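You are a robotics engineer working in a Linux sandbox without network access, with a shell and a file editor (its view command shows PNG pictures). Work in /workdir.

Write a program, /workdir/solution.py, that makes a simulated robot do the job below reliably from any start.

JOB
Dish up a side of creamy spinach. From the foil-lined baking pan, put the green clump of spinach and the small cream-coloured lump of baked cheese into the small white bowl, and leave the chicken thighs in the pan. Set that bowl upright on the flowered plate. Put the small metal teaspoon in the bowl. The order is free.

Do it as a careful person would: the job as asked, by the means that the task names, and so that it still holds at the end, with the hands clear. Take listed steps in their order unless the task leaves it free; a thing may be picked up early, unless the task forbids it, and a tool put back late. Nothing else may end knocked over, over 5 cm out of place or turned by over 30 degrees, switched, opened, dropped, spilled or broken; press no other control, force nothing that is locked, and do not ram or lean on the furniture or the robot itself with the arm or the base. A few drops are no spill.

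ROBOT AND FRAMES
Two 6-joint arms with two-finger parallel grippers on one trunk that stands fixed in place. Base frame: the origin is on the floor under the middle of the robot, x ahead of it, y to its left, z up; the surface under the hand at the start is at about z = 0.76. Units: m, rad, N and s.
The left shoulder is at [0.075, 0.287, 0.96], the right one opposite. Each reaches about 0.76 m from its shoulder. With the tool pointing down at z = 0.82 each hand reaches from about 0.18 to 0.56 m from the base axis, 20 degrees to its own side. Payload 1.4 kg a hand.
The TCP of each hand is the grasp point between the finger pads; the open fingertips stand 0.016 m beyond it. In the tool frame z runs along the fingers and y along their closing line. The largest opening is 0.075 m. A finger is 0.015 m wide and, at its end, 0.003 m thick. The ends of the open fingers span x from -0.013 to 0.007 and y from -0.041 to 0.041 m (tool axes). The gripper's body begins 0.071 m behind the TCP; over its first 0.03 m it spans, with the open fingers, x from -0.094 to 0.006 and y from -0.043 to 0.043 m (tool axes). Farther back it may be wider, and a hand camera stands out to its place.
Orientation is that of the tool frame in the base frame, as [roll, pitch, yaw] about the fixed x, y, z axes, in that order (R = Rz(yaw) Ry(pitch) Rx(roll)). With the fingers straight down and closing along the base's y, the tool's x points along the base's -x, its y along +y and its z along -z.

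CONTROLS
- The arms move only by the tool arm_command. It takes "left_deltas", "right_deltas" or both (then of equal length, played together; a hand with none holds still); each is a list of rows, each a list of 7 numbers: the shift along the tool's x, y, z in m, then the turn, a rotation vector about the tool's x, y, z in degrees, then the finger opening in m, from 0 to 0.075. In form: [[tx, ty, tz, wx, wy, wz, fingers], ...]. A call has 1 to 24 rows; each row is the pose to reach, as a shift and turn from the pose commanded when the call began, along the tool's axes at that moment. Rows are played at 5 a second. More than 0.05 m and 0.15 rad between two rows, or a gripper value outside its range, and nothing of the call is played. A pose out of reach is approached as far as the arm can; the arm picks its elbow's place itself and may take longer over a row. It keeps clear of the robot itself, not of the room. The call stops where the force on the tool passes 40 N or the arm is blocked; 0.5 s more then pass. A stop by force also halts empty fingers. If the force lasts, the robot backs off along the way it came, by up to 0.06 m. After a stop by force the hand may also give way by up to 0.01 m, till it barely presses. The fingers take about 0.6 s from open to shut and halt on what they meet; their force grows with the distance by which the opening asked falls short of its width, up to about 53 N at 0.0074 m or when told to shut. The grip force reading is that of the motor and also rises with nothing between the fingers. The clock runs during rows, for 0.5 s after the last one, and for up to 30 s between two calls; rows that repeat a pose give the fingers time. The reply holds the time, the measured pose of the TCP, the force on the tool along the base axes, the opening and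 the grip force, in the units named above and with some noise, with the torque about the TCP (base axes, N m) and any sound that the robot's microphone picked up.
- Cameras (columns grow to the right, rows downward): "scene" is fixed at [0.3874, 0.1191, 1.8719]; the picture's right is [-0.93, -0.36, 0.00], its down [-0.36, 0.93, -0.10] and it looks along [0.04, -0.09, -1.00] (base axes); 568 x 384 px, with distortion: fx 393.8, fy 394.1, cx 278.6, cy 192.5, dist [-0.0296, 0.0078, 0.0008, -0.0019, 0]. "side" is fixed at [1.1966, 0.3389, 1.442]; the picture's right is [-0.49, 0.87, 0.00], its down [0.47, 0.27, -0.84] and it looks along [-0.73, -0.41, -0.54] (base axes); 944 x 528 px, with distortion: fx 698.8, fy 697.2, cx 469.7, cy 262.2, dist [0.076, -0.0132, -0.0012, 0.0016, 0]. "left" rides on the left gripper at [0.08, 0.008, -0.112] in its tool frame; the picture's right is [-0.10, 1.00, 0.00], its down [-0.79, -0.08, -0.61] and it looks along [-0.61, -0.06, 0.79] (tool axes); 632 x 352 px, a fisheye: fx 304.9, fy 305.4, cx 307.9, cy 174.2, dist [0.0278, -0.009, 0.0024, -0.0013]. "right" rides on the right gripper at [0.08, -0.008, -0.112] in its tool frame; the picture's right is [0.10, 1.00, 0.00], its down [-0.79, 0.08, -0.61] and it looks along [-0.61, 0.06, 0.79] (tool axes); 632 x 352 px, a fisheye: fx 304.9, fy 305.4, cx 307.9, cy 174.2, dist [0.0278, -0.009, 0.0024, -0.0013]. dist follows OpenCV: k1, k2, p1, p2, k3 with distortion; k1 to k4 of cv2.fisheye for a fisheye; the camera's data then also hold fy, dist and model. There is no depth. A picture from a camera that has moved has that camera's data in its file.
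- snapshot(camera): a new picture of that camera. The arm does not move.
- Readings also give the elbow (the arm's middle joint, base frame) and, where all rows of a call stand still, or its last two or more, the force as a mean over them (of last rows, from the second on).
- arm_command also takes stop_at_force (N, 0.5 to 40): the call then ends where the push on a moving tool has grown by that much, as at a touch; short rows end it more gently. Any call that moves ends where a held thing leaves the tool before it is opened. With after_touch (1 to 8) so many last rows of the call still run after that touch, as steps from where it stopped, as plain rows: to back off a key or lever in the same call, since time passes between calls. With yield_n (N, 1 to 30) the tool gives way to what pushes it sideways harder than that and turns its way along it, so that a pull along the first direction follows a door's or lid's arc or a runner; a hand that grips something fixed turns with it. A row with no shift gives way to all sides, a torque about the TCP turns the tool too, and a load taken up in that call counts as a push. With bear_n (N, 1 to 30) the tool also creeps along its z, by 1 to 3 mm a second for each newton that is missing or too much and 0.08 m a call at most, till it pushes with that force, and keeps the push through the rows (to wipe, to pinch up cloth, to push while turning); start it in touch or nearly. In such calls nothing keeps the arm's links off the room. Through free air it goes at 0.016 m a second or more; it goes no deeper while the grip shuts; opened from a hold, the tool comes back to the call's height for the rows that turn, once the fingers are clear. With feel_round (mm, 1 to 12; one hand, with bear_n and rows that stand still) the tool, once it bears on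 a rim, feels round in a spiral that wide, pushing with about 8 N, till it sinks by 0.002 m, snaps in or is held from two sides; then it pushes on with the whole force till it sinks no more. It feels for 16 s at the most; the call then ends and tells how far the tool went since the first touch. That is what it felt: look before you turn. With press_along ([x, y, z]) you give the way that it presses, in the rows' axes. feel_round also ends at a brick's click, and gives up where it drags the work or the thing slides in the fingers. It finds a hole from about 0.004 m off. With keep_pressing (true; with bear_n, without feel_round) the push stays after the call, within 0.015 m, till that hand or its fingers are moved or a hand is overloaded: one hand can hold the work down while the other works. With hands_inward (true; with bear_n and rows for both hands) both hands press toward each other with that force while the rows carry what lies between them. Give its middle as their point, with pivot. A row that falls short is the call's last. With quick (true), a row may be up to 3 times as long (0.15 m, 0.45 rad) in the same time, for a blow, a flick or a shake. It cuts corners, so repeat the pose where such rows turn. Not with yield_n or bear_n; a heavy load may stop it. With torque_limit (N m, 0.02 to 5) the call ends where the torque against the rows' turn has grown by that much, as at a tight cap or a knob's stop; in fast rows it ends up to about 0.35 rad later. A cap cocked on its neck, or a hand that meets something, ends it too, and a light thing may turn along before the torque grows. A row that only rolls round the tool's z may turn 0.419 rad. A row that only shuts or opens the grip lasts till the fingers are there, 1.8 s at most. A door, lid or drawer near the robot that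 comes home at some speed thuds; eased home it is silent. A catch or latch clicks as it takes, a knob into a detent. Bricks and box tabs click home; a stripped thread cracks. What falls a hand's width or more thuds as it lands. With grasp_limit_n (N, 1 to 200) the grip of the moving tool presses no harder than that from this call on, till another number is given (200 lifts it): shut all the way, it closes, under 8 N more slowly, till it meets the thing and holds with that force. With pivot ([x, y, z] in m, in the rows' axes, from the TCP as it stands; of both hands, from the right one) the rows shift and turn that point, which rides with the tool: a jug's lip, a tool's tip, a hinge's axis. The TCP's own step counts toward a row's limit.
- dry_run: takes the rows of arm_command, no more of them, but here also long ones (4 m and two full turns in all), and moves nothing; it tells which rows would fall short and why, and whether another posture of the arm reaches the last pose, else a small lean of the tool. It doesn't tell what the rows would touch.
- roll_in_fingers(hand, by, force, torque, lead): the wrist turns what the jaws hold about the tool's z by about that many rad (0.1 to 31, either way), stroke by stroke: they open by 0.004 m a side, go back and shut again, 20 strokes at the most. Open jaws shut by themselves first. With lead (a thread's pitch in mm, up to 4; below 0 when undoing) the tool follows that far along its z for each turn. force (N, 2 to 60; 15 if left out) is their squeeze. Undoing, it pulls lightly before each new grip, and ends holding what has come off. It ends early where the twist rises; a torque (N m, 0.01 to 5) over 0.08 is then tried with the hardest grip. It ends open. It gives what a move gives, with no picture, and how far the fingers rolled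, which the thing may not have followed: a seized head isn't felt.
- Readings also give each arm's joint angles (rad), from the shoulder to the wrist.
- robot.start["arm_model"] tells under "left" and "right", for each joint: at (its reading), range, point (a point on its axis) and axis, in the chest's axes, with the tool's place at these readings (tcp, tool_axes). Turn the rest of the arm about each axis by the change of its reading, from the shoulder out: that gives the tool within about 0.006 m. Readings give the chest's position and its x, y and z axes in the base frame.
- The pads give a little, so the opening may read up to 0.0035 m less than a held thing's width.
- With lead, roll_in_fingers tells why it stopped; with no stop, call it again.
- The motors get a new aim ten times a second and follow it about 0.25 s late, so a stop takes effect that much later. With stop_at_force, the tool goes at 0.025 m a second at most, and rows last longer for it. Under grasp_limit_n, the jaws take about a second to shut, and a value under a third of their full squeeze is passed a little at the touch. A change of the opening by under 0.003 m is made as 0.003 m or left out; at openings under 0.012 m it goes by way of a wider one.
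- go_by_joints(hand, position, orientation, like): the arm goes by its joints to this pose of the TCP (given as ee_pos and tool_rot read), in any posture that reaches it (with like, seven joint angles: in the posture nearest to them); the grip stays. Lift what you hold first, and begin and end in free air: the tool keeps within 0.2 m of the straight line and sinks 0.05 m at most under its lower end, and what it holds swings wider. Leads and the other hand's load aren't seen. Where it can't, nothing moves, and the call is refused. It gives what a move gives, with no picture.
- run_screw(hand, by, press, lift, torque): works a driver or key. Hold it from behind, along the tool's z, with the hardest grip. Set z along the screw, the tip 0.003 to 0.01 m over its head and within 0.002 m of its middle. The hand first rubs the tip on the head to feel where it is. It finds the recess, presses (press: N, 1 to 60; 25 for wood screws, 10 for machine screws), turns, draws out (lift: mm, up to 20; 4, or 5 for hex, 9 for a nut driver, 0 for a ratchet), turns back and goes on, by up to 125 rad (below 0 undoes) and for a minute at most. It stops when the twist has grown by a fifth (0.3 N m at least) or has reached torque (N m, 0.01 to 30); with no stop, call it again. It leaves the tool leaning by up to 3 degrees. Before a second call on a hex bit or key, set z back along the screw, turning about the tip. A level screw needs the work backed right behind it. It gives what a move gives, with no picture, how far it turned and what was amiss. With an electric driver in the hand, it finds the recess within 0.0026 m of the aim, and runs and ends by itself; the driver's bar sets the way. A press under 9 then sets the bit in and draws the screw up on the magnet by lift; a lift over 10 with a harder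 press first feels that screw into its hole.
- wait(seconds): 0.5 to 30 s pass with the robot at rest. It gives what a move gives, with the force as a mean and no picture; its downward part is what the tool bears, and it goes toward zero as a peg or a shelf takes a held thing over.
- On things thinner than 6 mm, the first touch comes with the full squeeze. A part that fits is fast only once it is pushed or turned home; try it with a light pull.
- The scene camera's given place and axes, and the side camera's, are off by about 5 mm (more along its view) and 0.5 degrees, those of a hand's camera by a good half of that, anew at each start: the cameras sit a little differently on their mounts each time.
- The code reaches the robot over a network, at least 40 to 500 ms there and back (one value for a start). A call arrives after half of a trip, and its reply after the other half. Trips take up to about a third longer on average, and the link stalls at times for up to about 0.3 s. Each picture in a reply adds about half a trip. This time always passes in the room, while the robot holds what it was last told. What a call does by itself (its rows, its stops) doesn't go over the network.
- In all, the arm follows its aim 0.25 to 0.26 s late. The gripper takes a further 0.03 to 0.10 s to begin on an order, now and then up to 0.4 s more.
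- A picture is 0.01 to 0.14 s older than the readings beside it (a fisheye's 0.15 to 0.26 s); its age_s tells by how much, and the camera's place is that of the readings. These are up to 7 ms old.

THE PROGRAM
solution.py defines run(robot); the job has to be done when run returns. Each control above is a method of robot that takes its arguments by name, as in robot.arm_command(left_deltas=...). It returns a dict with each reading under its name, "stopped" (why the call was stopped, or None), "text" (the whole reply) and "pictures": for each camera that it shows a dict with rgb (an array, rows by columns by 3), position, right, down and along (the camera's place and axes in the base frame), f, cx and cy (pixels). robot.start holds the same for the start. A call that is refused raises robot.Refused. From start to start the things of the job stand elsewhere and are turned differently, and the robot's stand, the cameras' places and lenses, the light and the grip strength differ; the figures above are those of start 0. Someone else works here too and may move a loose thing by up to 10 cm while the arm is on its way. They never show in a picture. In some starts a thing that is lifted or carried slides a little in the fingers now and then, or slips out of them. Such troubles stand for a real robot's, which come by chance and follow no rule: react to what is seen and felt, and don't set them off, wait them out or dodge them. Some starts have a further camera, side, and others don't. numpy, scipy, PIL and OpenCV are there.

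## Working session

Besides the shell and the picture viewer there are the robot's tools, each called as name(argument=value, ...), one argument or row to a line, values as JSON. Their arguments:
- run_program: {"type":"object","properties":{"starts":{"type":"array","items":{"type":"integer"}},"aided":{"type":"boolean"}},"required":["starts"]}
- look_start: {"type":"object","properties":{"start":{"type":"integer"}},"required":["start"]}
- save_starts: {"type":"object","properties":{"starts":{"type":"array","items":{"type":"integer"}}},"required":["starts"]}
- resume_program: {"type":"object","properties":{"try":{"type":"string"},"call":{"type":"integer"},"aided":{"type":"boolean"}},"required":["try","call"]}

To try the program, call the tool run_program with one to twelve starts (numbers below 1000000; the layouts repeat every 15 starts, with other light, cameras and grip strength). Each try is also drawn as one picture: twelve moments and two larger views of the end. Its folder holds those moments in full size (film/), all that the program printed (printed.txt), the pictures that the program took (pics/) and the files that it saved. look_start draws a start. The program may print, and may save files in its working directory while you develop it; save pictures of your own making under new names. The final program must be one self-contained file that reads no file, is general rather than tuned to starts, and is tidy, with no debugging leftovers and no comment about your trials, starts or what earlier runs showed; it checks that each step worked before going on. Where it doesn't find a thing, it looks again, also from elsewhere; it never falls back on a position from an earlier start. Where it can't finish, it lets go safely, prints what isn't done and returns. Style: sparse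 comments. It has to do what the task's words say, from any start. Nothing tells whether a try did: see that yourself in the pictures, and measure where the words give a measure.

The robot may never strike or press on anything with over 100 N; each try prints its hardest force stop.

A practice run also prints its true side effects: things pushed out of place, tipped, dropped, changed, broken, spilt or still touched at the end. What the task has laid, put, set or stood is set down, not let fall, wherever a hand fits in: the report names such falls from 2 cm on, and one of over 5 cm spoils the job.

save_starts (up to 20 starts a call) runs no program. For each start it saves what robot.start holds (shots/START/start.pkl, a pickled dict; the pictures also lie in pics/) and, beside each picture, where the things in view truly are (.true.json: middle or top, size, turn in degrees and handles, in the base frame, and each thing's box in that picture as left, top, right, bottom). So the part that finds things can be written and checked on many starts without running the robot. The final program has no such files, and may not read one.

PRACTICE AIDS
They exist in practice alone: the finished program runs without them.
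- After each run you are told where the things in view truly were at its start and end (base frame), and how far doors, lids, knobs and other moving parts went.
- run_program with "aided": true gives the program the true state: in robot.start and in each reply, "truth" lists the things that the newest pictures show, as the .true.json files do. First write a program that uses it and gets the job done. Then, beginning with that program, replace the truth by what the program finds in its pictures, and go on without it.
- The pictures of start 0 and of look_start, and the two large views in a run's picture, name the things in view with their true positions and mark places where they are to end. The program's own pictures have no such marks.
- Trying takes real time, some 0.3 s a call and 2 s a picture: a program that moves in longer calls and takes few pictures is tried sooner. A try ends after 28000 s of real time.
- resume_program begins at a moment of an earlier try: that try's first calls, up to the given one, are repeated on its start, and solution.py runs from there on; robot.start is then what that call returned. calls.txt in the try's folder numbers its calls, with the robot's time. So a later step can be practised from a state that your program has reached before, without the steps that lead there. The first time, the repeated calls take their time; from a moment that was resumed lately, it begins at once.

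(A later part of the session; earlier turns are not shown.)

```bash
cd /workdir; ls; ls dev tmp runs; cat dev/10_core.py
```

```text
dev
pics
runs
shots
solution.py
start0
tmp
dev:
10_core.py
20_vision.py
25_food.py
90_log.py
base.py
p1.py
p2.py
p3.py

runs:
002_start0
003_start0
003_start3
003_start8
004_start0
005_start0

tmp:
ba.py
cam.py
col.py
e1.py
e2.py
fing.py
fr.py
h.png
kin.py
kp.py
kp2.py
lib.py
m0.png
m18.png
m2.py
m9.png
mont.py
moves.py
t.py
v.png
v1.py
v2.png
v2.py
v3.py
v4.py
z_scene.png
z_side.png
"""Dish up the spinach: food and teaspoon into the small bowl, the bowl onto the flowered plate."""
import cv2
import numpy as np
from scipy import ndimage
from scipy.spatial.transform import Rotation

TABLE = 0.76
TIP = 0.016
BOWL_R, BOWL_H, BOWL_FLOOR = 0.074, 0.067, 0.011
PLATE_R, PLATE_H, PLATE_FLOOR = 0.134, 0.022, 0.009
WORK_MIDDLE, WORK_HALF = np.array([0.56, 0.0]), np.array([0.36, 0.46])
SPOON_SCORE = 0.0
UP = np.array([0.0, 0.0, 1.0])
JOINTS = [0, 1, 3, 4, 5, 6]
# How far each joint trails its command through friction (rad).
DRAG = np.array([3.5, 12.5, 9.0, 5.5, 5.0, 5.0]) * 1e-3


class Setback(Exception):
    """A step did not work; look again and retry."""


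def unit(angle):
    return np.array([np.cos(angle), np.sin(angle)])


def bearing(v):
    return np.arctan2(v[1], v[0])


def wrap(angle):
    return (angle + np.pi) % (2 * np.pi) - np.pi


def at(xy, z):
    return np.array([xy[0], xy[1], z], float)


def turn(rotvec):
    return Rotation.from_rotvec(rotvec).as_matrix()


def rotvec(R):
    return Rotation.from_matrix(R).as_rotvec()


def tool_axes(heading, tilt=0.0, toward=0.0):
    """Fingers down with the tool's x along heading, then pointed by tilt toward a bearing."""
    x = at(unit(heading), 0)
    return turn(at(unit(toward - np.pi / 2), 0) * tilt) @ np.c_[x, np.cross(-UP, x), -UP]


class Arm:
    def __init__(self, robot, name):
        self.robot, self.name, self.reply = robot, name, robot.start
        model = robot.start["arm_model"][name]
        chest = np.array(robot.start["chest position"])
        self.q0 = np.array(model["at"])[JOINTS]
        self.range = np.array(model["range"])[JOINTS]
        self.points = np.array(model["point"])[JOINTS] + chest
        self.axes = np.array(model["axis"])[JOINTS]
        self.axes /= np.linalg.norm(self.axes, axis=1)[:, None]
        self.tcp0 = np.array(model["tcp"]) + chest
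        self.R0 = turn(rotvec(np.array(model["tool_axes"]).T))
        self.base = self.points[0, :2]
        self.side = np.sign(self.base[1])
        self.grip = 0.075
        self.mount = np.zeros(3)
        self.command = None

    @property
    def q(self):
        return np.array(self.reply[self.name + "_joint angles"])[JOINTS]

    @property
    def pos(self):
        return np.array(self.reply[self.name + "_ee_pos"])

    @property
    def rot(self):
        return Rotation.from_euler("xyz", self.reply[self.name + "_tool_rot"]).as_matrix()

    @property
    def width(self):
        return self.reply[self.name + "_grip_width"]

    def outward(self, p):
        return bearing(np.asarray(p)[:2] - self.base)

    def chain(self, q):
        R, t, points, axes = np.eye(3), np.zeros(3), [], []
        for point, axis, step in zip(self.points, self.axes, turn(self.axes * (q - self.q0)[:, None])):
            points.append(R @ point + t)
            axes.append(R @ axis)
            t = t + R @ (point - step @ point)
            R = R @ step
        return R @ self.tcp0 + t, R @ self.R0, np.array(points), np.array(axes)

    def fk(self, q):
        return self.chain(q)[:2]

    def ik(self, p, R, q=None, straight=0.45):
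        """Joint angles for a pose, away from the joint ends and a stretched elbow, or None."""
        low, high = self.range[:, 0] + 0.05, self.range[:, 1] - 0.05
        low[2] = straight
        if q is None:
            out = self.outward(p)
            roll = self.side * wrap(bearing(R[:, 0]) - out - np.pi)
            q = np.array([-self.side * out, 0.7, 1.3, 1.0, 1.57, roll])
        q = np.clip(q, low, high)
        for _ in range(30):
            tcp, axes_now, points, axes = self.chain(q)
            error = np.r_[p - tcp, 0.2 * rotvec(R @ axes_now.T)]
            if np.linalg.norm(error) < 1e-4:
                return q
            J = np.vstack([np.cross(axes, tcp - points).T, 0.2 * axes.T])
            step = J.T @ np.linalg.solve(J @ J.T + 2e-5 * np.eye(6), error)
            new = np.clip(q + step * min(1.0, 0.5 / np.abs(step).max()), low, high)
            if np.abs(new - q).max() < 1e-5:
                break
            q = new
        return None

    def anchor(self):
        """Make the commanded pose a known one: where the hand is now."""
        p, R = self.pos, self.rot
        self.command = self.q
        try:
            self.reply = self.robot.go_by_joints(
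                hand=self.name, position=p.tolist(), orientation=self.reply[self.name + "_tool_rot"],
                like=self.reply[self.name + "_joint angles"])
        except self.robot.Refused:
            pass
        self.commanded = p, R

    def play(self, commands, **options):
        """Send joint commands as rows; False where the robot ended them early."""
        if self.command is None:
            self.anchor()
        for first in range(0, len(commands), 24):
            part = commands[first:first + 24]
            p0, R0 = self.commanded
            poses = [self.fk(q) for q in part]
            rows = [[*(R0.T @ (p - p0)), *np.degrees(rotvec(R0.T @ R)), self.grip] for p, R in poses]
            self.reply = self.robot.arm_command(**{self.name + "_deltas": np.array(rows).tolist()}, **options)
            self.command, self.commanded = part[-1], poses[-1]
            if self.reply["stopped"] or "out of reach" in self.reply["text"]:
                self.command = None
                return False
        return True

    def follow(self, path, rest=2, **options):
        """Lead each joint by its friction along the path, and ease off at the end."""
        steps = np.diff([self.q, *path], axis=0)
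        commands = list(np.array(path) + DRAG * np.clip(steps / 0.001, -1, 1))
        if rest:
            commands += [commands[-1]] * (rest - 1) + [path[-1]]
        return self.play(commands, **options)

    def line_path(self, p, R, speed):
        p0, R0, q = self.pos, self.rot, self.q
        spin = rotvec(R @ R0.T)
        n = int(np.ceil(max(np.linalg.norm(p - p0) / (0.2 * speed), np.linalg.norm(spin) / 0.07, 1)))
        path = []
        for s in np.arange(1, n + 1) / n:
            q = self.ik(p0 + s * (p - p0), turn(s * spin) @ R0, q, straight=0.15)
            if q is None:
                raise Setback("the way is out of reach")
            path.append(q)
        return path

    def line(self, p, R=None, speed=0.08, **options):
        return self.follow(self.line_path(p, self.rot if R is None else R, speed), **options)

    def swing(self, q, speed=0.2):
        """Go by the joints, easing in and out, and never below the lower end."""
        q0, probe = self.q, np.linspace(0, 1, 9)
        poses = [self.fk(q0 + s * (q - q0)) for s in probe]
        length = sum(np.linalg.norm(a[0] - b[0]) for a, b in zip(poses, poses[1:]))
        angle = sum(np.linalg.norm(rotvec(a[1] @ b[1].T)) for a, b in zip(poses, poses[1:]))
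        n = int(np.ceil(1.6 * max(length / (0.2 * speed), angle / 0.115, 1)))
        shares = 0.5 - 0.5 * np.cos(np.pi * np.arange(1, n + 1) / n)
        return self.follow([q0 + s * (q - q0) for s in shares])

    def fingers(self, opening, force=None):
        self.grip = float(np.clip(opening, 0, 0.075))
        if self.command is None:
            self.anchor()
        options = {} if force is None else {"grasp_limit_n": force}
        self.play([self.command] * 3, **options)
```

```bash
cd /workdir; cat dev/20_vision.py
```

```text
def blur(image, sigma):
    return cv2.GaussianBlur(image.astype(np.float32), (0, 0), sigma)


def ramp(value, low, high):
    return np.clip((value - low) / (high - low), 0, 1)


def disc(radius):
    size = 2 * int(round(radius)) + 1
    return cv2.getStructuringElement(cv2.MORPH_ELLIPSE, (size, size))


def spread(mask, radius):
    """Grow a mask by so many pixels, or shrink it by a negative number."""
    if radius < 0:
        return ndimage.distance_transform_edt(mask) > -radius
    return ndimage.distance_transform_edt(~mask) <= radius if mask.any() else mask


def correlate(image, kernel):
    return cv2.filter2D(image.astype(np.float32), -1, kernel.astype(np.float32), borderType=cv2.BORDER_CONSTANT)


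def peak(score):
    return np.array(np.unravel_index(np.argmax(score), score.shape))


def finger_edges(side, opening):
    """The outer and the inner outline of a finger as its camera sees them, in tool axes."""
    z = np.array([14, 9, 4, -2, -10, -20, -30, -40, -64])
    thick = np.array([2.8, 4.3, 5.2, 6.6, 8.1, 12.2, 16.2, 20.3, 27])
    outer = np.c_[np.full(9, 6), side * thick, z]
    inner = np.array([[4, 0, 14.5], [-3, 0, 14.5], [-7.5, 0, 11], [-13, 0, 4], [-18.5, 0, -2], [-23.5, 0, -10.5],
                      [-50, 0, -42], [-90, 0, -66], [6, 0, -66]])
    return [edge * 1e-3 + [0, side * opening / 2, 0] for edge in (outer, inner)]


class View:
    """A picture with its camera."""

    def __init__(self, picture, arm=None):
        self.rgb, self.arm = picture["rgb"], arm
        self.pos = np.array(picture["position"], float)
        self.R = turn(rotvec(np.c_[picture["right"], picture["down"], picture["along"]]))
        self.f = np.array([picture["f"], picture.get("fy", picture["f"])])
        self.centre = np.array([picture["cx"], picture["cy"]])
        self.dist = np.r_[picture.get("dist", []), np.zeros(5)]
        self.fisheye = picture.get("model") == "fisheye"
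        self.clear = np.ones(self.rgb.shape[:2], np.uint8)
        if arm is not None:
            self.tcp, self.tool, self.opening = arm.pos, arm.rot, arm.width
            self.pos = self.pos + self.tool @ arm.mount
            self.hide_hand()

    def project(self, points):
        v = (np.asarray(points, float) - self.pos) @ self.R
        k = self.dist
        if self.fisheye:
            r = np.hypot(v[..., 0], v[..., 1]) + 1e-9
            t = np.arctan2(r, v[..., 2])
            t = np.minimum(t, 1.6)
            bent = t * (1 + t**2 * (k[0] + t**2 * (k[1] + t**2 * (k[2] + t**2 * k[3]))))
            return v[..., :2] * (bent / r)[..., None] * self.f + self.centre
        x, y = np.moveaxis(np.clip(v[..., :2] / np.maximum(v[..., 2:], 1e-3), -1.3, 1.3), -1, 0)
        r2 = x * x + y * y
        g = 1 + r2 * (k[0] + r2 * (k[1] + r2 * k[4]))
        bent = [x * g + 2 * k[2] * x * y + k[3] * (r2 + 2 * x * x), y * g + k[2] * (r2 + 2 * y * y) + 2 * k[3] * x * y]
        return np.stack(bent, -1) * self.f + self.centre

    def hide_hand(self):
        body = np.array([[x, y, z] for x in (-0.094, 0.008) for y in np.linspace(-0.05, 0.05, 7) for z in (-0.066, -0.12)])
        for part in [body] + [np.vstack(finger_edges(side, self.opening)) for side in (-1, 1)]:
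            cv2.fillConvexPoly(self.clear, cv2.convexHull(np.int32(self.project(self.tcp + part @ self.tool.T))), 0)
        self.clear = cv2.erode(self.clear, disc(5))

    def mount_error(self):
        """Where the hand camera sits against its given place, from the outlines of the fingers."""
        light = np.log(blur(self.rgb.max(axis=2), 0.8) + 12)
        spots, normals = [], []
        for side in (-1, 1):
            outer, inner = finger_edges(side, self.opening)
            for edge, sign in ((outer[:8], side), (inner[2:6], -side), (np.array([inner[0], outer[0]]), side)):
                for a, b in zip(edge, edge[1:]):
                    ends = self.project(self.tcp + np.array([a, b]) @ self.tool.T)
                    way = (ends[1] - ends[0]) / np.linalg.norm(ends[1] - ends[0])
                    for share in (0.125, 0.375, 0.625, 0.875):
                        spots.append(self.tcp + self.tool @ (a + share * (b - a)))
                        normals.append(sign * np.array([way[1], -way[0]]))
        spots, normals, best = np.array(spots), 1.5 * np.array(normals), np.zeros(3)
        for step, n in ((0.001, 9), (0.0003, 4)):
            shifts = best + step * np.mgrid[-n:n + 1, -n:n + 1, -n:n + 1].reshape(3, -1).T
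            uv = self.project(spots - (shifts @ self.tool.T)[:, None])
            outside, inside = (ndimage.map_coordinates(light, (uv + s * normals).T[::-1], order=1).T for s in (1, -1))
            score = np.tanh(1.5 * (outside - inside)).mean(axis=1) - 1500 * (shifts**2).sum(axis=1)
            best = shifts[np.argmax(score)]
        return best, score.max()


class Chart:
    """A view laid onto a level plane; rows run along x and columns along y."""

    def __init__(self, view, centre, half, z, res):
        self.view, self.z, self.res = view, z, res
        half = np.broadcast_to(half, 2)
        self.origin = np.asarray(centre)[:2] - half
        self.xy = self.origin + res * np.moveaxis(np.indices(np.int32(2 * half / res) + 1), 0, -1)
        uv = view.project(np.dstack([self.xy, np.full(self.xy.shape[:2], z)])).astype(np.float32)
        self.rgb = cv2.remap(view.rgb, uv, None, cv2.INTER_LINEAR, borderMode=cv2.BORDER_REPLICATE).astype(np.float32)
        self.seen = cv2.remap(view.clear, uv, None, cv2.INTER_NEAREST) > 0

    def place(self, pixel):
        return self.origin + self.res * np.asarray(pixel)

    def sample(self, image, xy, outside=0.0):
        pixels = np.moveaxis((np.asarray(xy) - self.origin) / self.res, -1, 0)
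        return ndimage.map_coordinates(image.astype(np.float32), pixels, order=1, cval=outside)

    def distance(self, xy):
        return np.linalg.norm(self.xy - np.asarray(xy)[:2], axis=2)

    def tones(self, sigma):
        """Log brightness, green against red, and green against blue."""
        r, g, b = np.moveaxis(np.log(blur(self.rgb, sigma / self.res) + 4), 2, 0)
        return r, g - r, g - b


def find_rings(chart, radius, count=1, signed=True):
    """Centres of bright discs of this radius, best first, each with the share of its edge that shows."""
    blue = np.log(blur(chart.rgb[..., 2], 1.0) + 10)
    gx, gy = np.gradient(blue)
    weight = spread(chart.seen, -2) / (np.hypot(gx, gy) + 0.012)
    gx, gy = gx * weight, gy * weight
    n = int(1.1 * radius / chart.res) + 3
    x, y = np.mgrid[-n:n + 1, -n:n + 1] * chart.res
    r = np.hypot(x, y) + 1e-9
    ring = np.exp(-0.5 * ((r - radius) / max(chart.res, 0.015 * radius)) ** 2)
    ring /= ring.sum()
    x, y = x / r, y / r
    aligned = correlate(gx * gx - gy * gy, ring * (x * x - y * y)) + correlate(2 * gx * gy, ring * 2 * x * y)
    score = 0.5 * (aligned - correlate(gx, ring * x) - correlate(gy, ring * y)) if signed else aligned
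    score /= np.maximum(correlate(chart.seen, ring), 0.6)
    found = []
    for _ in range(count):
        pixel = peak(score)
        found.append((chart.place(pixel), float(score[tuple(pixel)])))
        score[chart.distance(found[-1][0]) < 0.6 * radius] = -1
    return found


def fit_ring(view, centre, radius, z):
    """The middle of a rim of known radius, with its height from its size in the picture."""
    chart = Chart(view, centre, 1.35 * radius, z, 0.001)
    blue = np.log(blur(chart.rgb[..., 2], 1.0) + 10)
    ways = unit(np.linspace(0, 2 * np.pi, 120, endpoint=False)).T
    rng = np.random.default_rng(0)
    radii = radius + np.arange(-0.012, 0.012, 0.0005)
    spots = centre + ways[:, None] * radii[:, None]
    fall = -np.gradient(chart.sample(blue, spots), axis=1) * (chart.sample(spread(chart.seen, -3), spots) > 0.99)
    rows = np.nonzero(fall.max(axis=1) > 0.004)[0]
    edge = spots[rows, fall[rows].argmax(axis=1)]
    if len(edge) < 30:
        return at(centre, z)
    A, b = np.c_[2 * edge, np.ones(len(edge))], (edge**2).sum(axis=1)
    most = None
    for pick in rng.integers(len(edge), size=(200, 3)):
        s = np.linalg.lstsq(A[pick], b[pick], rcond=None)[0]
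        r = np.sqrt(max(s[2] + s[:2] @ s[:2], 0))
        near = np.abs(np.linalg.norm(edge - s[:2], axis=1) - r) < 0.0012
        if abs(r / radius - 1) < 0.1 and (most is None or near.sum() > most.sum()):
            most = near
    if most is None or most.sum() < 45:
        return at(centre, z)
    s = np.linalg.lstsq(A[most], b[most], rcond=None)[0]
    fitted = np.sqrt(s[2] + s[:2] @ s[:2])
    if view.arm is None:
        return at(s[:2], z)
    return view.pos + (at(s[:2], z) - view.pos) * radius / fitted


def find_bowl(view, near=WORK_MIDDLE, reach=WORK_HALF, z=TABLE + BOWL_H):
    chart = Chart(view, near, np.add(reach, BOWL_R + 0.01), z, 0.002)
    light, _, yellow = chart.tones(0.002)
    white = np.percentile(light[chart.seen], 75) if chart.seen.any() else 0
    for centre, score in find_rings(chart, BOWL_R, 3):
        wall = chart.seen & (np.abs(chart.distance(centre) - 0.8 * BOWL_R) < 0.008)
        if score > 0.2 and wall.any() and np.median(light[wall]) > white - 0.7 and np.median(yellow[wall]) < 0.3:
            return fit_ring(view, centre, BOWL_R, z)
    return None


def find_plate(view, near=WORK_MIDDLE, reach=WORK_HALF):
    """The plate whose border carries a dark pattern."""
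    chart = Chart(view, near, np.add(reach, PLATE_R + 0.01), TABLE + PLATE_H, 0.0025)
    light = chart.tones(0.001)[0]
    marks = cv2.morphologyEx(light, cv2.MORPH_BLACKHAT, disc(4)) > 0.1
    for centre, score in find_rings(chart, PLATE_R, 3):
        border = chart.seen & (np.abs(chart.distance(centre) - 0.8 * PLATE_R) < 0.014)
        if score > 0.15 and border.any() and marks[border].mean() > 0.12:
            return centre
    return None


def spoon_parts():
    """Sample spots on the teaspoon's head and handle, and on the bare table round it, from its head's middle."""
    def patch(along, across):
        return np.array([(a, b) for a in np.arange(*along) for b in across]) * 1e-3

    rim = unit(np.linspace(0, 2 * np.pi, 16, endpoint=False)).T * [0.023, 0.0145]
    metal = [np.vstack([0.3 * rim, 0.6 * rim, 0.85 * rim])]
    metal += [patch((first, first + 28, 3), (-1.5, 0, 1.5)) for first in (-114, -84, -54)]
    bare = [patch((-115, -35, 5), (s * 10, s * 14)) for s in (-1, 1)]
    bare += [patch((-138, -125, 3), (-5, 0, 5)), 1.55 * rim[rim[:, 0] > -0.015]]
    return metal, bare


def find_spoon(view, near=WORK_MIDDLE, reach=WORK_HALF, z=TABLE + 0.007, avoid=()):
    """The teaspoon's middle, the bearing of its head, and how well it shows."""
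    chart = Chart(view, near, np.add(reach, 0.09), z, 0.00125)
    light, green, yellow = chart.tones(0.0008)
    ground = cv2.morphologyEx(blur(light, 1.6), cv2.MORPH_CLOSE, disc(6))
    wide = cv2.morphologyEx(blur(light, 1.6), cv2.MORPH_CLOSE, np.ones((31, 31), np.uint8))
    rough = np.sqrt(blur((light - blur(light, 2.4)) ** 2, 1.6))
    grey = ramp(np.abs(blur(green, 2) - np.median(green[chart.seen])), 0.16, 0.08) * chart.seen
    thin = ramp(np.abs(light - ground), 0.03, 0.2) * chart.seen
    blob = ramp(rough, 0.02, 0.07) * ramp(blur(wide - light, 1.6), 0.08, 0.3) * grey
    heads = blur(blob, 6) * (np.abs(chart.xy - near[:2]) < np.add(reach, 0.05)).all(axis=2)
    for centre, radius in avoid:
        heads[chart.distance(centre) < radius] = 0
    tops = np.argwhere((heads == ndimage.maximum_filter(heads, 15)) & (heads > 0.2))
    tops = tops[np.argsort(-heads[tuple(tops.T)])][:150]
    metal, bare = spoon_parts()

    def best(head, step, n, angles):
        spots = head + step * np.mgrid[-n:n + 1, -n:n + 1].reshape(2, -1).T
        c, s = unit(angles)[:, :, None]

        def mean(image, part):
            xy = np.stack([c * part[:, 0] - s * part[:, 1], s * part[:, 0] + c * part[:, 1]], -1) + spots[:, None, None]
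            return chart.sample(image, xy).sum(-1) / np.maximum(chart.sample(chart.seen, xy).sum(-1), 0.6 * len(part))

        on = [mean(blob, metal[0])] + [mean(thin, part) for part in metal[1:]]
        off = [mean(thin, part) for part in bare]
        score = 0.4 * np.min(on, axis=0) + 0.3 * on[0] + 0.3 * np.mean(on[1:], axis=0)
        score -= 0.7 * np.mean(off, axis=0) + 0.4 * np.max(off, axis=0)
        i, j = peak(score)
        return float(score[i, j]), spots[i], angles[j]

    rough_fits = [best(chart.place(top), 0, 0, np.radians(np.arange(0, 360, 2.0))) for top in tops]
    fits = [best(head, 0.0015, 5, angle + np.radians(np.arange(-8, 9, 1.0)))
            for _, head, angle in sorted(rough_fits, key=lambda fit: -fit[0])[:8]]
    score, head, angle = max(fits, key=lambda fit: fit[0], default=(0, None, None))
    return (head - 0.047 * unit(angle), angle, score) if score > SPOON_SCORE else None


def find_pan(view):
    """The corners of the rectangle that holds sauce and chicken."""
    chart = Chart(view, WORK_MIDDLE, WORK_HALF + 0.1, TABLE + 0.012, 0.004)
    _, green, yellow = chart.tones(0.003)
    yellow -= np.median(yellow[chart.seen])
    food = (yellow > 0.35) & (green > np.median(green[chart.seen]) - 0.4) & chart.seen
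    labels, count = ndimage.label(spread(spread(food, 3), -3))
    sauce = np.bincount(labels[food & (yellow > 1.2)], minlength=count + 2)[1:]
    if sauce.max() * chart.res**2 < 0.003:
        return None
    return cv2.boxPoints(cv2.minAreaRect(np.float32(chart.xy[labels == sauce.argmax() + 1])))


def depth_in(polygon, xy):
    """How far places lie inside a convex polygon; negative outside."""
    edges = np.roll(polygon, -1, axis=0) - polygon
    normals = edges[:, ::-1] * [1, -1] / np.linalg.norm(edges, axis=1)[:, None]
    normals *= np.sign(((polygon.mean(axis=0) - polygon) * normals).sum(axis=1))[:, None]
    return (np.asarray(xy)[..., :2] @ normals.T - (polygon * normals).sum(axis=1)).min(axis=-1)


def find_mill(view, pan):
    """The foot of the tall brown thing that the hands must go round."""
    votes = []
    for height in (0.03, 0.07, 0.11, 0.15):
        chart = Chart(view, WORK_MIDDLE, WORK_HALF, TABLE + height, 0.004)
        light, green, yellow = chart.tones(0.003)
        brown = ramp(np.median(green) - green, 0.15, 0.3) * ramp(yellow - np.median(yellow), -0.1, 0.05)
        brown *= ramp(np.percentile(light, 80) - light, 0.1, 0.35) * ramp(yellow - np.median(yellow), 1.1, 0.8)
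        votes.append(correlate(brown * chart.seen, disc(5) / disc(5).sum()))
    score = np.mean(votes, axis=0) + np.min(votes, axis=0)
    if pan is not None:
        score[depth_in(pan, chart.xy) > -0.05] = 0
    return chart.place(peak(score)) if score.max() > 0.7 else None
```

```bash
cd /workdir; cat dev/25_food.py; cat dev/p3.py; cat dev/90_log.py; cat tmp/lib.py
```

```text
class Food:
    """Sorts a chart into leaf, cream and open ground, and gathers the pieces of side dish in it."""

    def __init__(self, view, near, reach, z):
        self.chart = chart = Chart(view, near, reach, z, 0.001 if view.arm else 0.0015)
        light, green, yellow = chart.tones(0.001)
        seen = chart.seen
        pale = seen & (yellow < 0.35) & (light > np.percentile(light[seen], 50))
        yellow -= np.clip(np.median(yellow[pale]), -0.05, 0.15) if pale.any() else 0.08
        sauce = seen & (yellow > 1.15) & (green < -0.03)
        if sauce.sum() * chart.res**2 > 0.002:
            lit = np.percentile(light[sauce], 80)
            green -= np.median(green[sauce & (light > lit - 0.25)]) + 0.23
        else:
            lit = np.percentile(light[seen], 70)
            green -= np.median(green[pale]) if pale.any() else 0
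        light -= lit
        self.light, self.green, self.yellow = light, green, yellow
        self.leaf = seen & (light < -0.5) & (green > -0.1) & (yellow > 0.05) & (green + 0.25 * yellow > 0.075)
        self.cream = seen & (light < 0) & (green > -0.06) & (green + 0.25 * yellow > 0.04) & (yellow > 0.12) & ~self.leaf
        self.pieces = self.gather()

    def gather(self):
        chart, mm = self.chart, 0.001 / self.chart.res
        leafy = blur(self.leaf, 1.5 * mm) > 0.4
        either = blur(self.leaf | self.cream, 1.5 * mm) > 0.5
        pieces = []
        for kind, mask in (("spinach", leafy), ("cheese", either)):
            mask = ndimage.binary_fill_holes(mask)
            labels, count = ndimage.label(spread(mask, -4.5 * mm))
            for label, box in enumerate(ndimage.find_objects(labels), 1):
                box = tuple(slice(max(s.start - int(25 * mm), 0), s.stop + int(25 * mm)) for s in box)
                own = spread(labels[box] == label, 6 * mm) & mask[box]
                area = own.sum() / mm**2
                if not 250 < area < 2200:
                    continue
                spots = chart.xy[box][own]
                length = max(cv2.minAreaRect(np.float32(spots))[1])
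                around = spread(own, 7 * mm) & ~spread(own, 3 * mm)
                leaf = self.leaf[box][own].mean()
                pieces.append(dict(kind=kind, centre=spots.mean(axis=0), spots=spots, area=area, leaf=leaf, length=length,
                                   light=np.mean(self.light[box][own]), green=np.mean(self.green[box][own]), yellow=np.mean(self.yellow[box][own]),
                                   ring=np.mean(self.light[box][around]), cut=1 - chart.seen[box][around].mean()))
        return pieces

rad=np.radians
def truth(robot,name):
    r=robot.snapshot(camera='scene')
    for src in (r['truth'],robot.last.get('truth',[]),robot.start['truth']):
        for t in src:
            if t['name'].startswith(name): return t
def lean(arm,pts,heading,t0=0):
    for t in range(t0,60,2):
        R=tool_axes(heading,rad(t),arm.outward(pts[0]))
        if all(arm.ik(p,R) is not None for p in pts) and arm.ik(pts[-1]+[0,0,0.06],R,straight=0.2) is not None: return R
    raise Setback('reach')
def rep(arm,tag,p):
    print(tag,'err',np.round((arm.pos-p)*1e3,1),'F',arm.reply[arm.name+'_force'],'w',arm.width,arm.reply[arm.name+'_grasp_force'])
def run(robot):
    L,Rr=Arm(robot,'left'),Arm(robot,'right')
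    def park(a):
        a.swing(np.array([-0.65,0.1,1.55,1.35,1.57,0.0]))
    park(Rr)
    for name,phi,off,g,k in (('lump',25,(-0.002,0.0),0.055,1),('spinach',12,(-0.004,-0.007),0.042,-1)):
        robot.tag=name
        c=np.array(truth(robot,name)['centre'])[:2]+off
        R=lean(L,[at(c,0.775),at(c,0.87)],rad(phi+90))
        L.grip=g
        L.swing(L.ik(at(c,0.93),R,straight=0.2)); rep(L,'hover',at(c,0.93)); robot.snapshot(camera='left')
        tip=R@np.array([0,0,TIP])
        for z in (0.85,0.81,0.795):
            p=at(c,z)-tip; L.line(p,R); rep(L,'z',p); robot.snapshot(camera='left')
        p=at(c,0.758)-tip; L.line(p,R,speed=0.04); rep(L,'down',p); robot.snapshot(camera='left')
        L.fingers(0,force=3); rep(L,'shut',p); robot.snapshot(camera='left')
        L.fingers(0,force=3); rep(L,'shut',p)
        p=at(c,0.88); L.line(p,R); rep(L,'up',p); robot.snapshot(camera='left')
        b=np.array(truth(robot,'small bowl')['centre'])[:2]
        hd=L.outward(b)+rad(100); b=b+k*0.012*unit(hd+np.pi/2)+0.005*unit(hd)
        R=lean(L,[at(b,0.79),at(b,0.89)],hd); tip=R@np.array([0,0,TIP])
        L.swing(L.ik(at(b,0.89),R)); rep(L,'over',at(b,0.89)); robot.snapshot(camera='left')
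        p=at(b,0.775)-tip; L.line(p,R); rep(L,'in',p); robot.snapshot(camera='left')
        L.fingers(L.width+0.014); robot.snapshot(camera='left')
        L.line(at(b,0.90),R); robot.snapshot(camera='left')
        print(truth(robot,name))
    park(L)
    robot.tag='spoon'
    t=truth(robot,'teaspoon'); yaw=rad(t['yaw']); c=np.array(t['centre'])[:2]-0.005*unit(yaw)
    s=1 if abs(wrap(yaw-Rr.outward(c)-np.pi))<rad(105) else -1
    R=lean(Rr,[at(c,0.775),at(c,0.90)],yaw if s>0 else yaw+np.pi); Rr.grip=0.035
    Rr.swing(np.array([0.4,0.1,1.55,1.35,1.57,0.0]));Rr.swing(Rr.ik(at(c,0.95),R,straight=0.2)); robot.snapshot(camera='right')
    Rr.line(at(c,0.83),R); robot.snapshot(camera='right')
    p=at(c,0.77); Rr.line(p,R,speed=0.04); rep(Rr,'down',p); robot.snapshot(camera='right')
    Rr.fingers(0,force=30); rep(Rr,'shut',p); robot.snapshot(camera='right')
    Rr.line(at(c,0.88),R); rep(Rr,'up',at(c,0.88)); robot.snapshot(camera='right'); print(truth(robot,'teaspoon'))
    b=np.array(truth(robot,'small bowl')['centre'])[:2]
    head=Rr.outward(b)+rad(100 if s>0 else 90)
    R=tool_axes(head if s>0 else head+np.pi,rad(22),head+np.pi)
    g=b-0.035*unit(head); tip=R@np.array([0,0,TIP])
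    Rr.swing(Rr.ik(at(g,0.89),R)); robot.snapshot(camera='right')
    p=at(g,0.806)-tip; Rr.line(p,R,speed=0.04); rep(Rr,'in',p); robot.snapshot(camera='right');print(truth(robot,'teaspoon'))
    Rr.fingers(0.025); robot.snapshot(camera='right')
    Rr.line(at(g,0.92),R); robot.snapshot(camera='right');print(truth(robot,'teaspoon'))
    robot.tag='bowl'
    b=np.array(truth(robot,'small bowl')['centre'])[:2]; pl=np.array(truth(robot,'flowered')['centre'])[:2]
    a=Rr.outward(b); a2=Rr.outward(pl); g=b-0.068*unit(a); g2=pl-0.068*unit(a2)
    R2=lean(Rr,[at(g2,0.82),at(g2,0.86)],a2+np.pi/2,20); R=turn(UP*(a-a2))@R2
    print('tilt',np.degrees(np.arccos(-R[2,2])))
    Rr.grip=0.04
    Rr.swing(Rr.ik(at(g,0.93),R)); robot.snapshot(camera='right')
    p=at(g,0.815); Rr.line(p-0.05*R[:,2],R); robot.snapshot(camera='right')
    Rr.line(p,R); rep(Rr,'rim',p); robot.snapshot(camera='right')
    Rr.fingers(0,force=30); rep(Rr,'shut',p); robot.snapshot(camera='right');print(truth(robot,'small bowl'))
    p=at(g,0.865); Rr.line(p,R,speed=0.05); rep(Rr,'up',p); robot.snapshot(camera='right'); print(truth(robot,'small bowl'))
    if 'side' in robot.start['pictures']: robot.snapshot(camera='side')
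    p=at(g2,0.865); Rr.line(p,R2); rep(Rr,'over',p); robot.snapshot(camera='right'); print(truth(robot,'small bowl'))
    for z in (0.845,0.835,0.825,0.815):
        p=at(g2,z); Rr.line(p,R2,speed=0.04); rep(Rr,'set',p); t=truth(robot,'small bowl'); print(t['centre'],t['tilt'],t['foot_top_z'])
    robot.snapshot(camera='right')
    Rr.fingers(0.04); robot.snapshot(camera='right')
    Rr.line(Rr.pos-0.07*R2[:,2],R2); robot.snapshot(camera='right')
    park(Rr); print(truth(robot,'small bowl'))


import pickle as _pk
np.set_printoptions(precision=4, suppress=True, linewidth=170)
class _Spy:
    def __init__(s, robot):
        s._r = robot; s.start = robot.start; s.Refused = robot.Refused; s.log = []; s.last = robot.start; s.tag = ''
    def __getattr__(s, n):
        f = getattr(s._r, n)
        def g(**kw):
            r = f(**kw)
            if 'clock' in r: s.last = r
            s.log.append(dict(call=n, kw=kw, rep=r, last={k: v for k, v in s.last.items() if k != 'pictures'}, tag=s.tag))
            if r.get('stopped') or 'out of reach' in r['text']:
                print('   !!', len(s.log), n, r.get('stopped'), [l for l in r['text'].split('\n') if 'out of reach' in l])
            return r
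        return g
_run = run
def run(robot):
    spy = _Spy(robot)
    try:
        _run(spy)
    finally:
        _pk.dump(dict(start=robot.start, log=spy.log), open('log.pkl', 'wb'))
import pickle,json,time,sys,types
src=''.join(open(f'/workdir/dev/{f}').read() for f in ('10_core.py','20_vision.py','25_food.py','30_task.py') if __import__('os').path.exists(f'/workdir/dev/{f}'))
exec(compile(src,'sol','exec'),globals())
np.set_printoptions(precision=3,suppress=True,linewidth=190)
def shot(s):
    st=pickle.load(open(f'/workdir/shots/{s}/start.pkl','rb')); T={}
    for c in st['pictures']: T.update({t['name']:t for t in json.load(open(f'/workdir/shots/{s}/pics/000_{c}.true.json'))['things']})
    return st,T
def fake(st): return types.SimpleNamespace(start=st,Refused=Exception)
def show(ims,n,name='v'):
    ims=[np.uint8(np.clip(i,0,255)) if i.ndim==3 else np.uint8(np.clip(np.dstack([i]*3)*255.,0,255)) for i in ims]
    h=max(i.shape[0] for i in ims);w=max(i.shape[1] for i in ims)
    ims=[np.pad(i,((0,h-i.shape[0]),(0,w-i.shape[1]),(0,0))) for i in ims]
    while len(ims)%n: ims.append(ims[0]*0)
    cv2.imwrite(f'/workdir/tmp/{name}.png',np.vstack([np.hstack(ims[i:i+n]) for i in range(0,len(ims),n)])[...,::-1])
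```

View /workdir/start0/pics/000_scene.png

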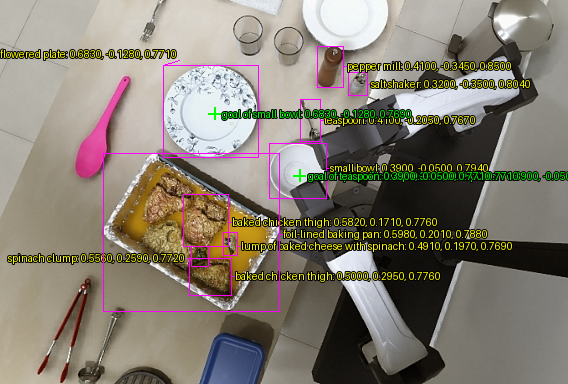

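View /workdir/start0/pics/000_side.png

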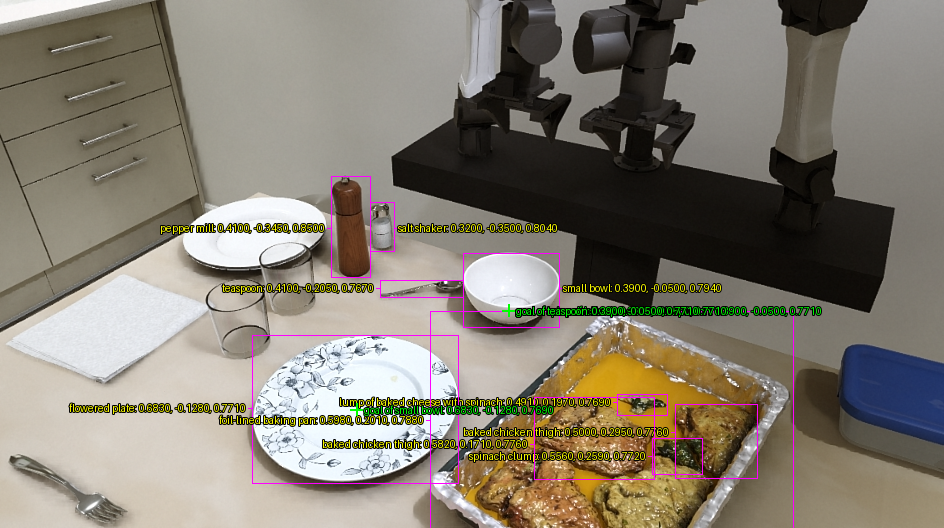

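```bash
cd /workdir; cat tmp/e2.py; cat tmp/e1.py; ls runs/005_start0 runs/005_start0/pics | head -80; cat runs/005_start0/printed.txt | tail -70
```

```text
import sys; sys.path.insert(0,'tmp')
from lib import *
def err(f,t): return None if f is None else np.round((np.array(f)[:2]-t['centre'][:2])*1e3)
NAMES={'spinach':'spinach clump','cheese':'lump of baked cheese with spinach'}
def desc(F,T):
    out=[]
    for p in F.pieces:
        w=[k[:3] for k,n in NAMES.items() if np.linalg.norm(p['centre']-T[n]['centre'][:2])<0.025]
        out.append(f"{p['kind'][0]}:{w[0] if w else np.round(p['centre'],2)} a{p['area']:.0f} lf{p['leaf']:.2f} L{p['length']*1e3:.0f} l{p['light']:.2f} g{p['green']:.2f} y{p['yellow']:.2f}")
    return ' | '.join(out)
if __name__=='__main__':
  for s in range(20):
    st,T=shot(s); v=View(st['pictures']['scene']); t0=time.time()
    pan=find_pan(v); sp=find_spoon(v);t2=time.time();m=find_mill(v,pan)
    print(s,'spoon',sp and (err(sp[0],T['teaspoon']).tolist(),round(np.degrees(wrap(sp[1]-np.radians(T['teaspoon']['yaw'])))),round(sp[2],2)),'mill',err(m,T['pepper mill']),'pan',np.sort(np.linalg.norm(pan[1:3]-pan[:2],axis=1)),round(t2-t0,1))
    if s%2==0: print('    ',desc(Food(v,WORK_MIDDLE,WORK_HALF,0.777),T))
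import sys; sys.path.insert(0,'tmp')
from lib import *
def err(f,t): return None if f is None else np.round((np.array(f)[:2]-t['centre'][:2])*1e3)
for s in range(20):
    st,T=shot(s); v=View(st['pictures']['scene']); t0=time.time()
    b=find_bowl(v);p=find_plate(v);t1=time.time();sp=find_spoon(v);t2=time.time();m=find_mill(v)
    out=[s,'bowl',err(b,T['small bowl']),'plate',err(p,T['flowered plate']),'spoon',sp and (err(sp[0],T['teaspoon']),round(np.degrees(wrap(sp[1]-np.radians(T['teaspoon']['yaw'])))),round(sp[2],2)),'mill',m and (err(m[0],T['pepper mill']),round(float(m[1]),2))]
    for h in('left','right'):
        a=Arm(fake(st),h); e,sc=View(st['pictures'][h],a).mount_error(); out+=[h[0],np.round(e*1e3,1),round(sc,2)]
    print(*[str(o).replace('array','') for o in out],round(t1-t0,1),round(t2-t1,1))
runs/005_start0:
calls.txt
film
film.png
log.pkl
pics
printed.txt
solution.py

runs/005_start0/pics:
000_left.json
000_left.png
000_right.json
000_right.png
000_scene.json
000_scene.png
000_side.json
000_side.png
004_scene.json
004_scene.png
008_left.json
008_left.png
010_left.json
010_left.png
012_left.json
012_left.png
015_left.json
015_left.png
017_left.json
017_left.png
020_left.json
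020_left.png
023_left.json
023_left.png
024_scene.json
024_scene.png
026_left.json
026_left.png
029_left.json
029_left.png
031_left.json
031_left.png
033_left.json
033_left.png
034_scene.json
034_scene.png
035_scene.json
035_scene.png
037_left.json
037_left.png
040_left.json
040_left.png
042_left.json
042_left.png
044_left.json
044_left.png
047_left.json
047_left.png
049_left.json
049_left.png
053_left.json
053_left.png
054_scene.json
054_scene.png
056_left.json
056_left.png
059_left.json
059_left.png
061_left.json
061_left.png
063_left.json
063_left.png
064_scene.json
064_scene.png
068_scene.json
068_scene.png
072_right.json
072_right.png
074_right.json
074_right.png
hover err [1.2 1.2 0.8] F [2.0, -0.3, 1.2] w 0.0551 0.1
z err [1.  0.5 0.5] F [3.1, -1.3, 1.3] w 0.0551 0.0
z err [-1.1  0.4  1.4] F [-6.1, 1.1, -0.1] w 0.0551 0.0
z err [-0.3 -0.7  0.4] F [-2.3, 0.3, -0.8] w 0.0551 0.0
down err [-0.2  0.5  5.9] F [0.0, -1.4, 2.2] w 0.0547 0.1
shut err [1.6 0.  5.9] F [0.6, -1.1, 3.1] w 0.017 2.2
shut err [1.6 0.  5.9] F [2.4, -1.2, 1.6] w 0.0122 3.4
up err [-1.   0.3 -0.9] F [0.0, -0.2, -1.4] w 0.0122 2.9
over err [-1.   0.2 -2.1] F [-4.2, 5.7, -1.4] w 0.0122 2.5
in err [-2.4  0.7 -0.6] F [-3.1, 4.2, -0.9] w 0.0122 2.5
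{'name': 'lump of baked cheese with spinach', 'centre': [0.383, -0.038, 0.775], 'corners': [[0.358, -0.054, 0.774], [0.385, -0.056, 0.77], [0.401, -0.022, 0.776], [0.397, -0.011, 0.776]], 'top_z': 0.785}
hover err [ 0.3  0.1 -1. ] F [-0.6, 0.7, -0.6] w 0.0422 0.0
z err [-3.2  0.1 -3.8] F [-4.7, 2.0, -2.3] w 0.0422 0.1
z err [-1.4 -0.7  1.8] F [-6.6, 0.8, -1.3] w 0.0422 0.1
z err [-0.9  0.1  0.9] F [0.3, -0.5, -0.5] w 0.0422 0.1
down err [-1.2 -0.1  8.6] F [-5.1, 0.4, 3.2] w 0.0422 0.0
shut err [ 2.5 -0.5  7.9] F [-2.0, 0.5, 1.1] w 0.019 2.5
shut err [ 2.5 -0.5  7.8] F [-2.3, 0.5, 2.0] w 0.019 2.5
up err [-0.8 -0.1 -1.8] F [4.4, -0.9, 0.9] w 0.0156 3.3
over err [-1.9  1.1 -3.1] F [-1.4, -0.5, -0.6] w 0.0156 3.4
in err [-1.   0.5  0.4] F [1.5, -0.2, -0.8] w 0.0156 2.8
{'name': 'spinach clump', 'centre': [0.406, -0.05, 0.778], 'corners': [[0.382, -0.061, 0.777], [0.397, -0.072, 0.773], [0.432, -0.034, 0.781], [0.399, -0.032, 0.776]], 'top_z': 0.792}
down err [-1.7  0.4  4.9] F [-2.9, -0.6, 1.7] w 0.035 0.1
shut err [-2.8 -0.5  4.9] F [-1.7, -0.2, 2.8] w 0.0054 31.9
up err [ 1.  -0.3 -0.8] F [1.6, 0.3, -0.2] w 0.0054 32.0
{'name': 'teaspoon', 'centre': [0.411, -0.206, 0.871], 'size': [0.14, 0.029, 0.014], 'yaw': 127.0, 'tilt': 11, 'foot_top_z': [0.861, 0.881], 'handles': [[0.423, -0.222, 0.871]]}
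in err [-0.4 -0.3  5.1] F [0.8, 0.3, 2.5] w 0.0054 31.8
{'name': 'teaspoon', 'centre': [0.41, -0.073, 0.814], 'size': [0.14, 0.029, 0.014], 'yaw': 133.0, 'tilt': 32, 'foot_top_z': [0.772, 0.856], 'handles': [[0.422, -0.085, 0.823]]}
{'name': 'teaspoon', 'centre': [0.41, -0.072, 0.814], 'size': [0.14, 0.029, 0.014], 'yaw': 133.0, 'tilt': 30, 'foot_top_z': [0.774, 0.855], 'handles': [[0.422, -0.085, 0.823]]}
tilt 20.00000000000001
rim err [-2.4 -2.6 -2.6] F [-0.5, -0.6, -1.3] w 0.0394 0.1
shut err [-2.4 -1.4 -2. ] F [-0.8, -1.1, -0.3] w 0.0116 29.1
{'name': 'small bowl', 'centre': [0.394, -0.059, 0.796], 'size': [0.15, 0.148, 0.068], 'yaw': 80.0, 'tilt': 3, 'foot_top_z': [0.756, 0.835]}
up err [-15.  -11.6 -14. ] F [-0.4, -0.6, -3.3] w 0.0116 29.0
{'name': 'small bowl', 'centre': [0.38, -0.071, 0.828], 'size': [0.15, 0.148, 0.068], 'yaw': 80.0, 'tilt': 1, 'foot_top_z': [0.791, 0.864]}
over err [-16.6  -8.4 -22.4] F [0.1, 0.3, -3.6] w 0.0109 26.5
{'name': 'small bowl', 'centre': [0.669, -0.14, 0.826], 'size': [0.15, 0.148, 0.068], 'yaw': 65.0, 'tilt': 6, 'foot_top_z': [0.784, 0.868]}
set err [ -9.1  -4.8 -12.7] F [-4.9, -1.3, -2.0] w 0.0109 27.3
[0.677, -0.136, 0.82] 8 [0.773, 0.866]
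set err [-4.2 -3.2 -4.4] F [10.2, 1.4, 0.5] w 0.0109 27.2
[0.682, -0.134, 0.82] 10 [0.77, 0.869]
set err [ 1.8 -1.9  3. ] F [-5.6, -1.4, -2.6] w 0.0109 26.9
[0.689, -0.132, 0.82] 11 [0.767, 0.873]
set err [ 7.6 -0.1 10.2] F [7.1, 0.9, 2.9] w 0.0109 26.7
[0.695, -0.13, 0.82] 13 [0.764, 0.876]
{'name': 'small bowl', 'centre': [0.708, -0.131, 0.809], 'size': [0.15, 0.148, 0.068], 'yaw': 65.0, 'tilt': 18, 'foot_top_z': [0.749, 0.868]}
```

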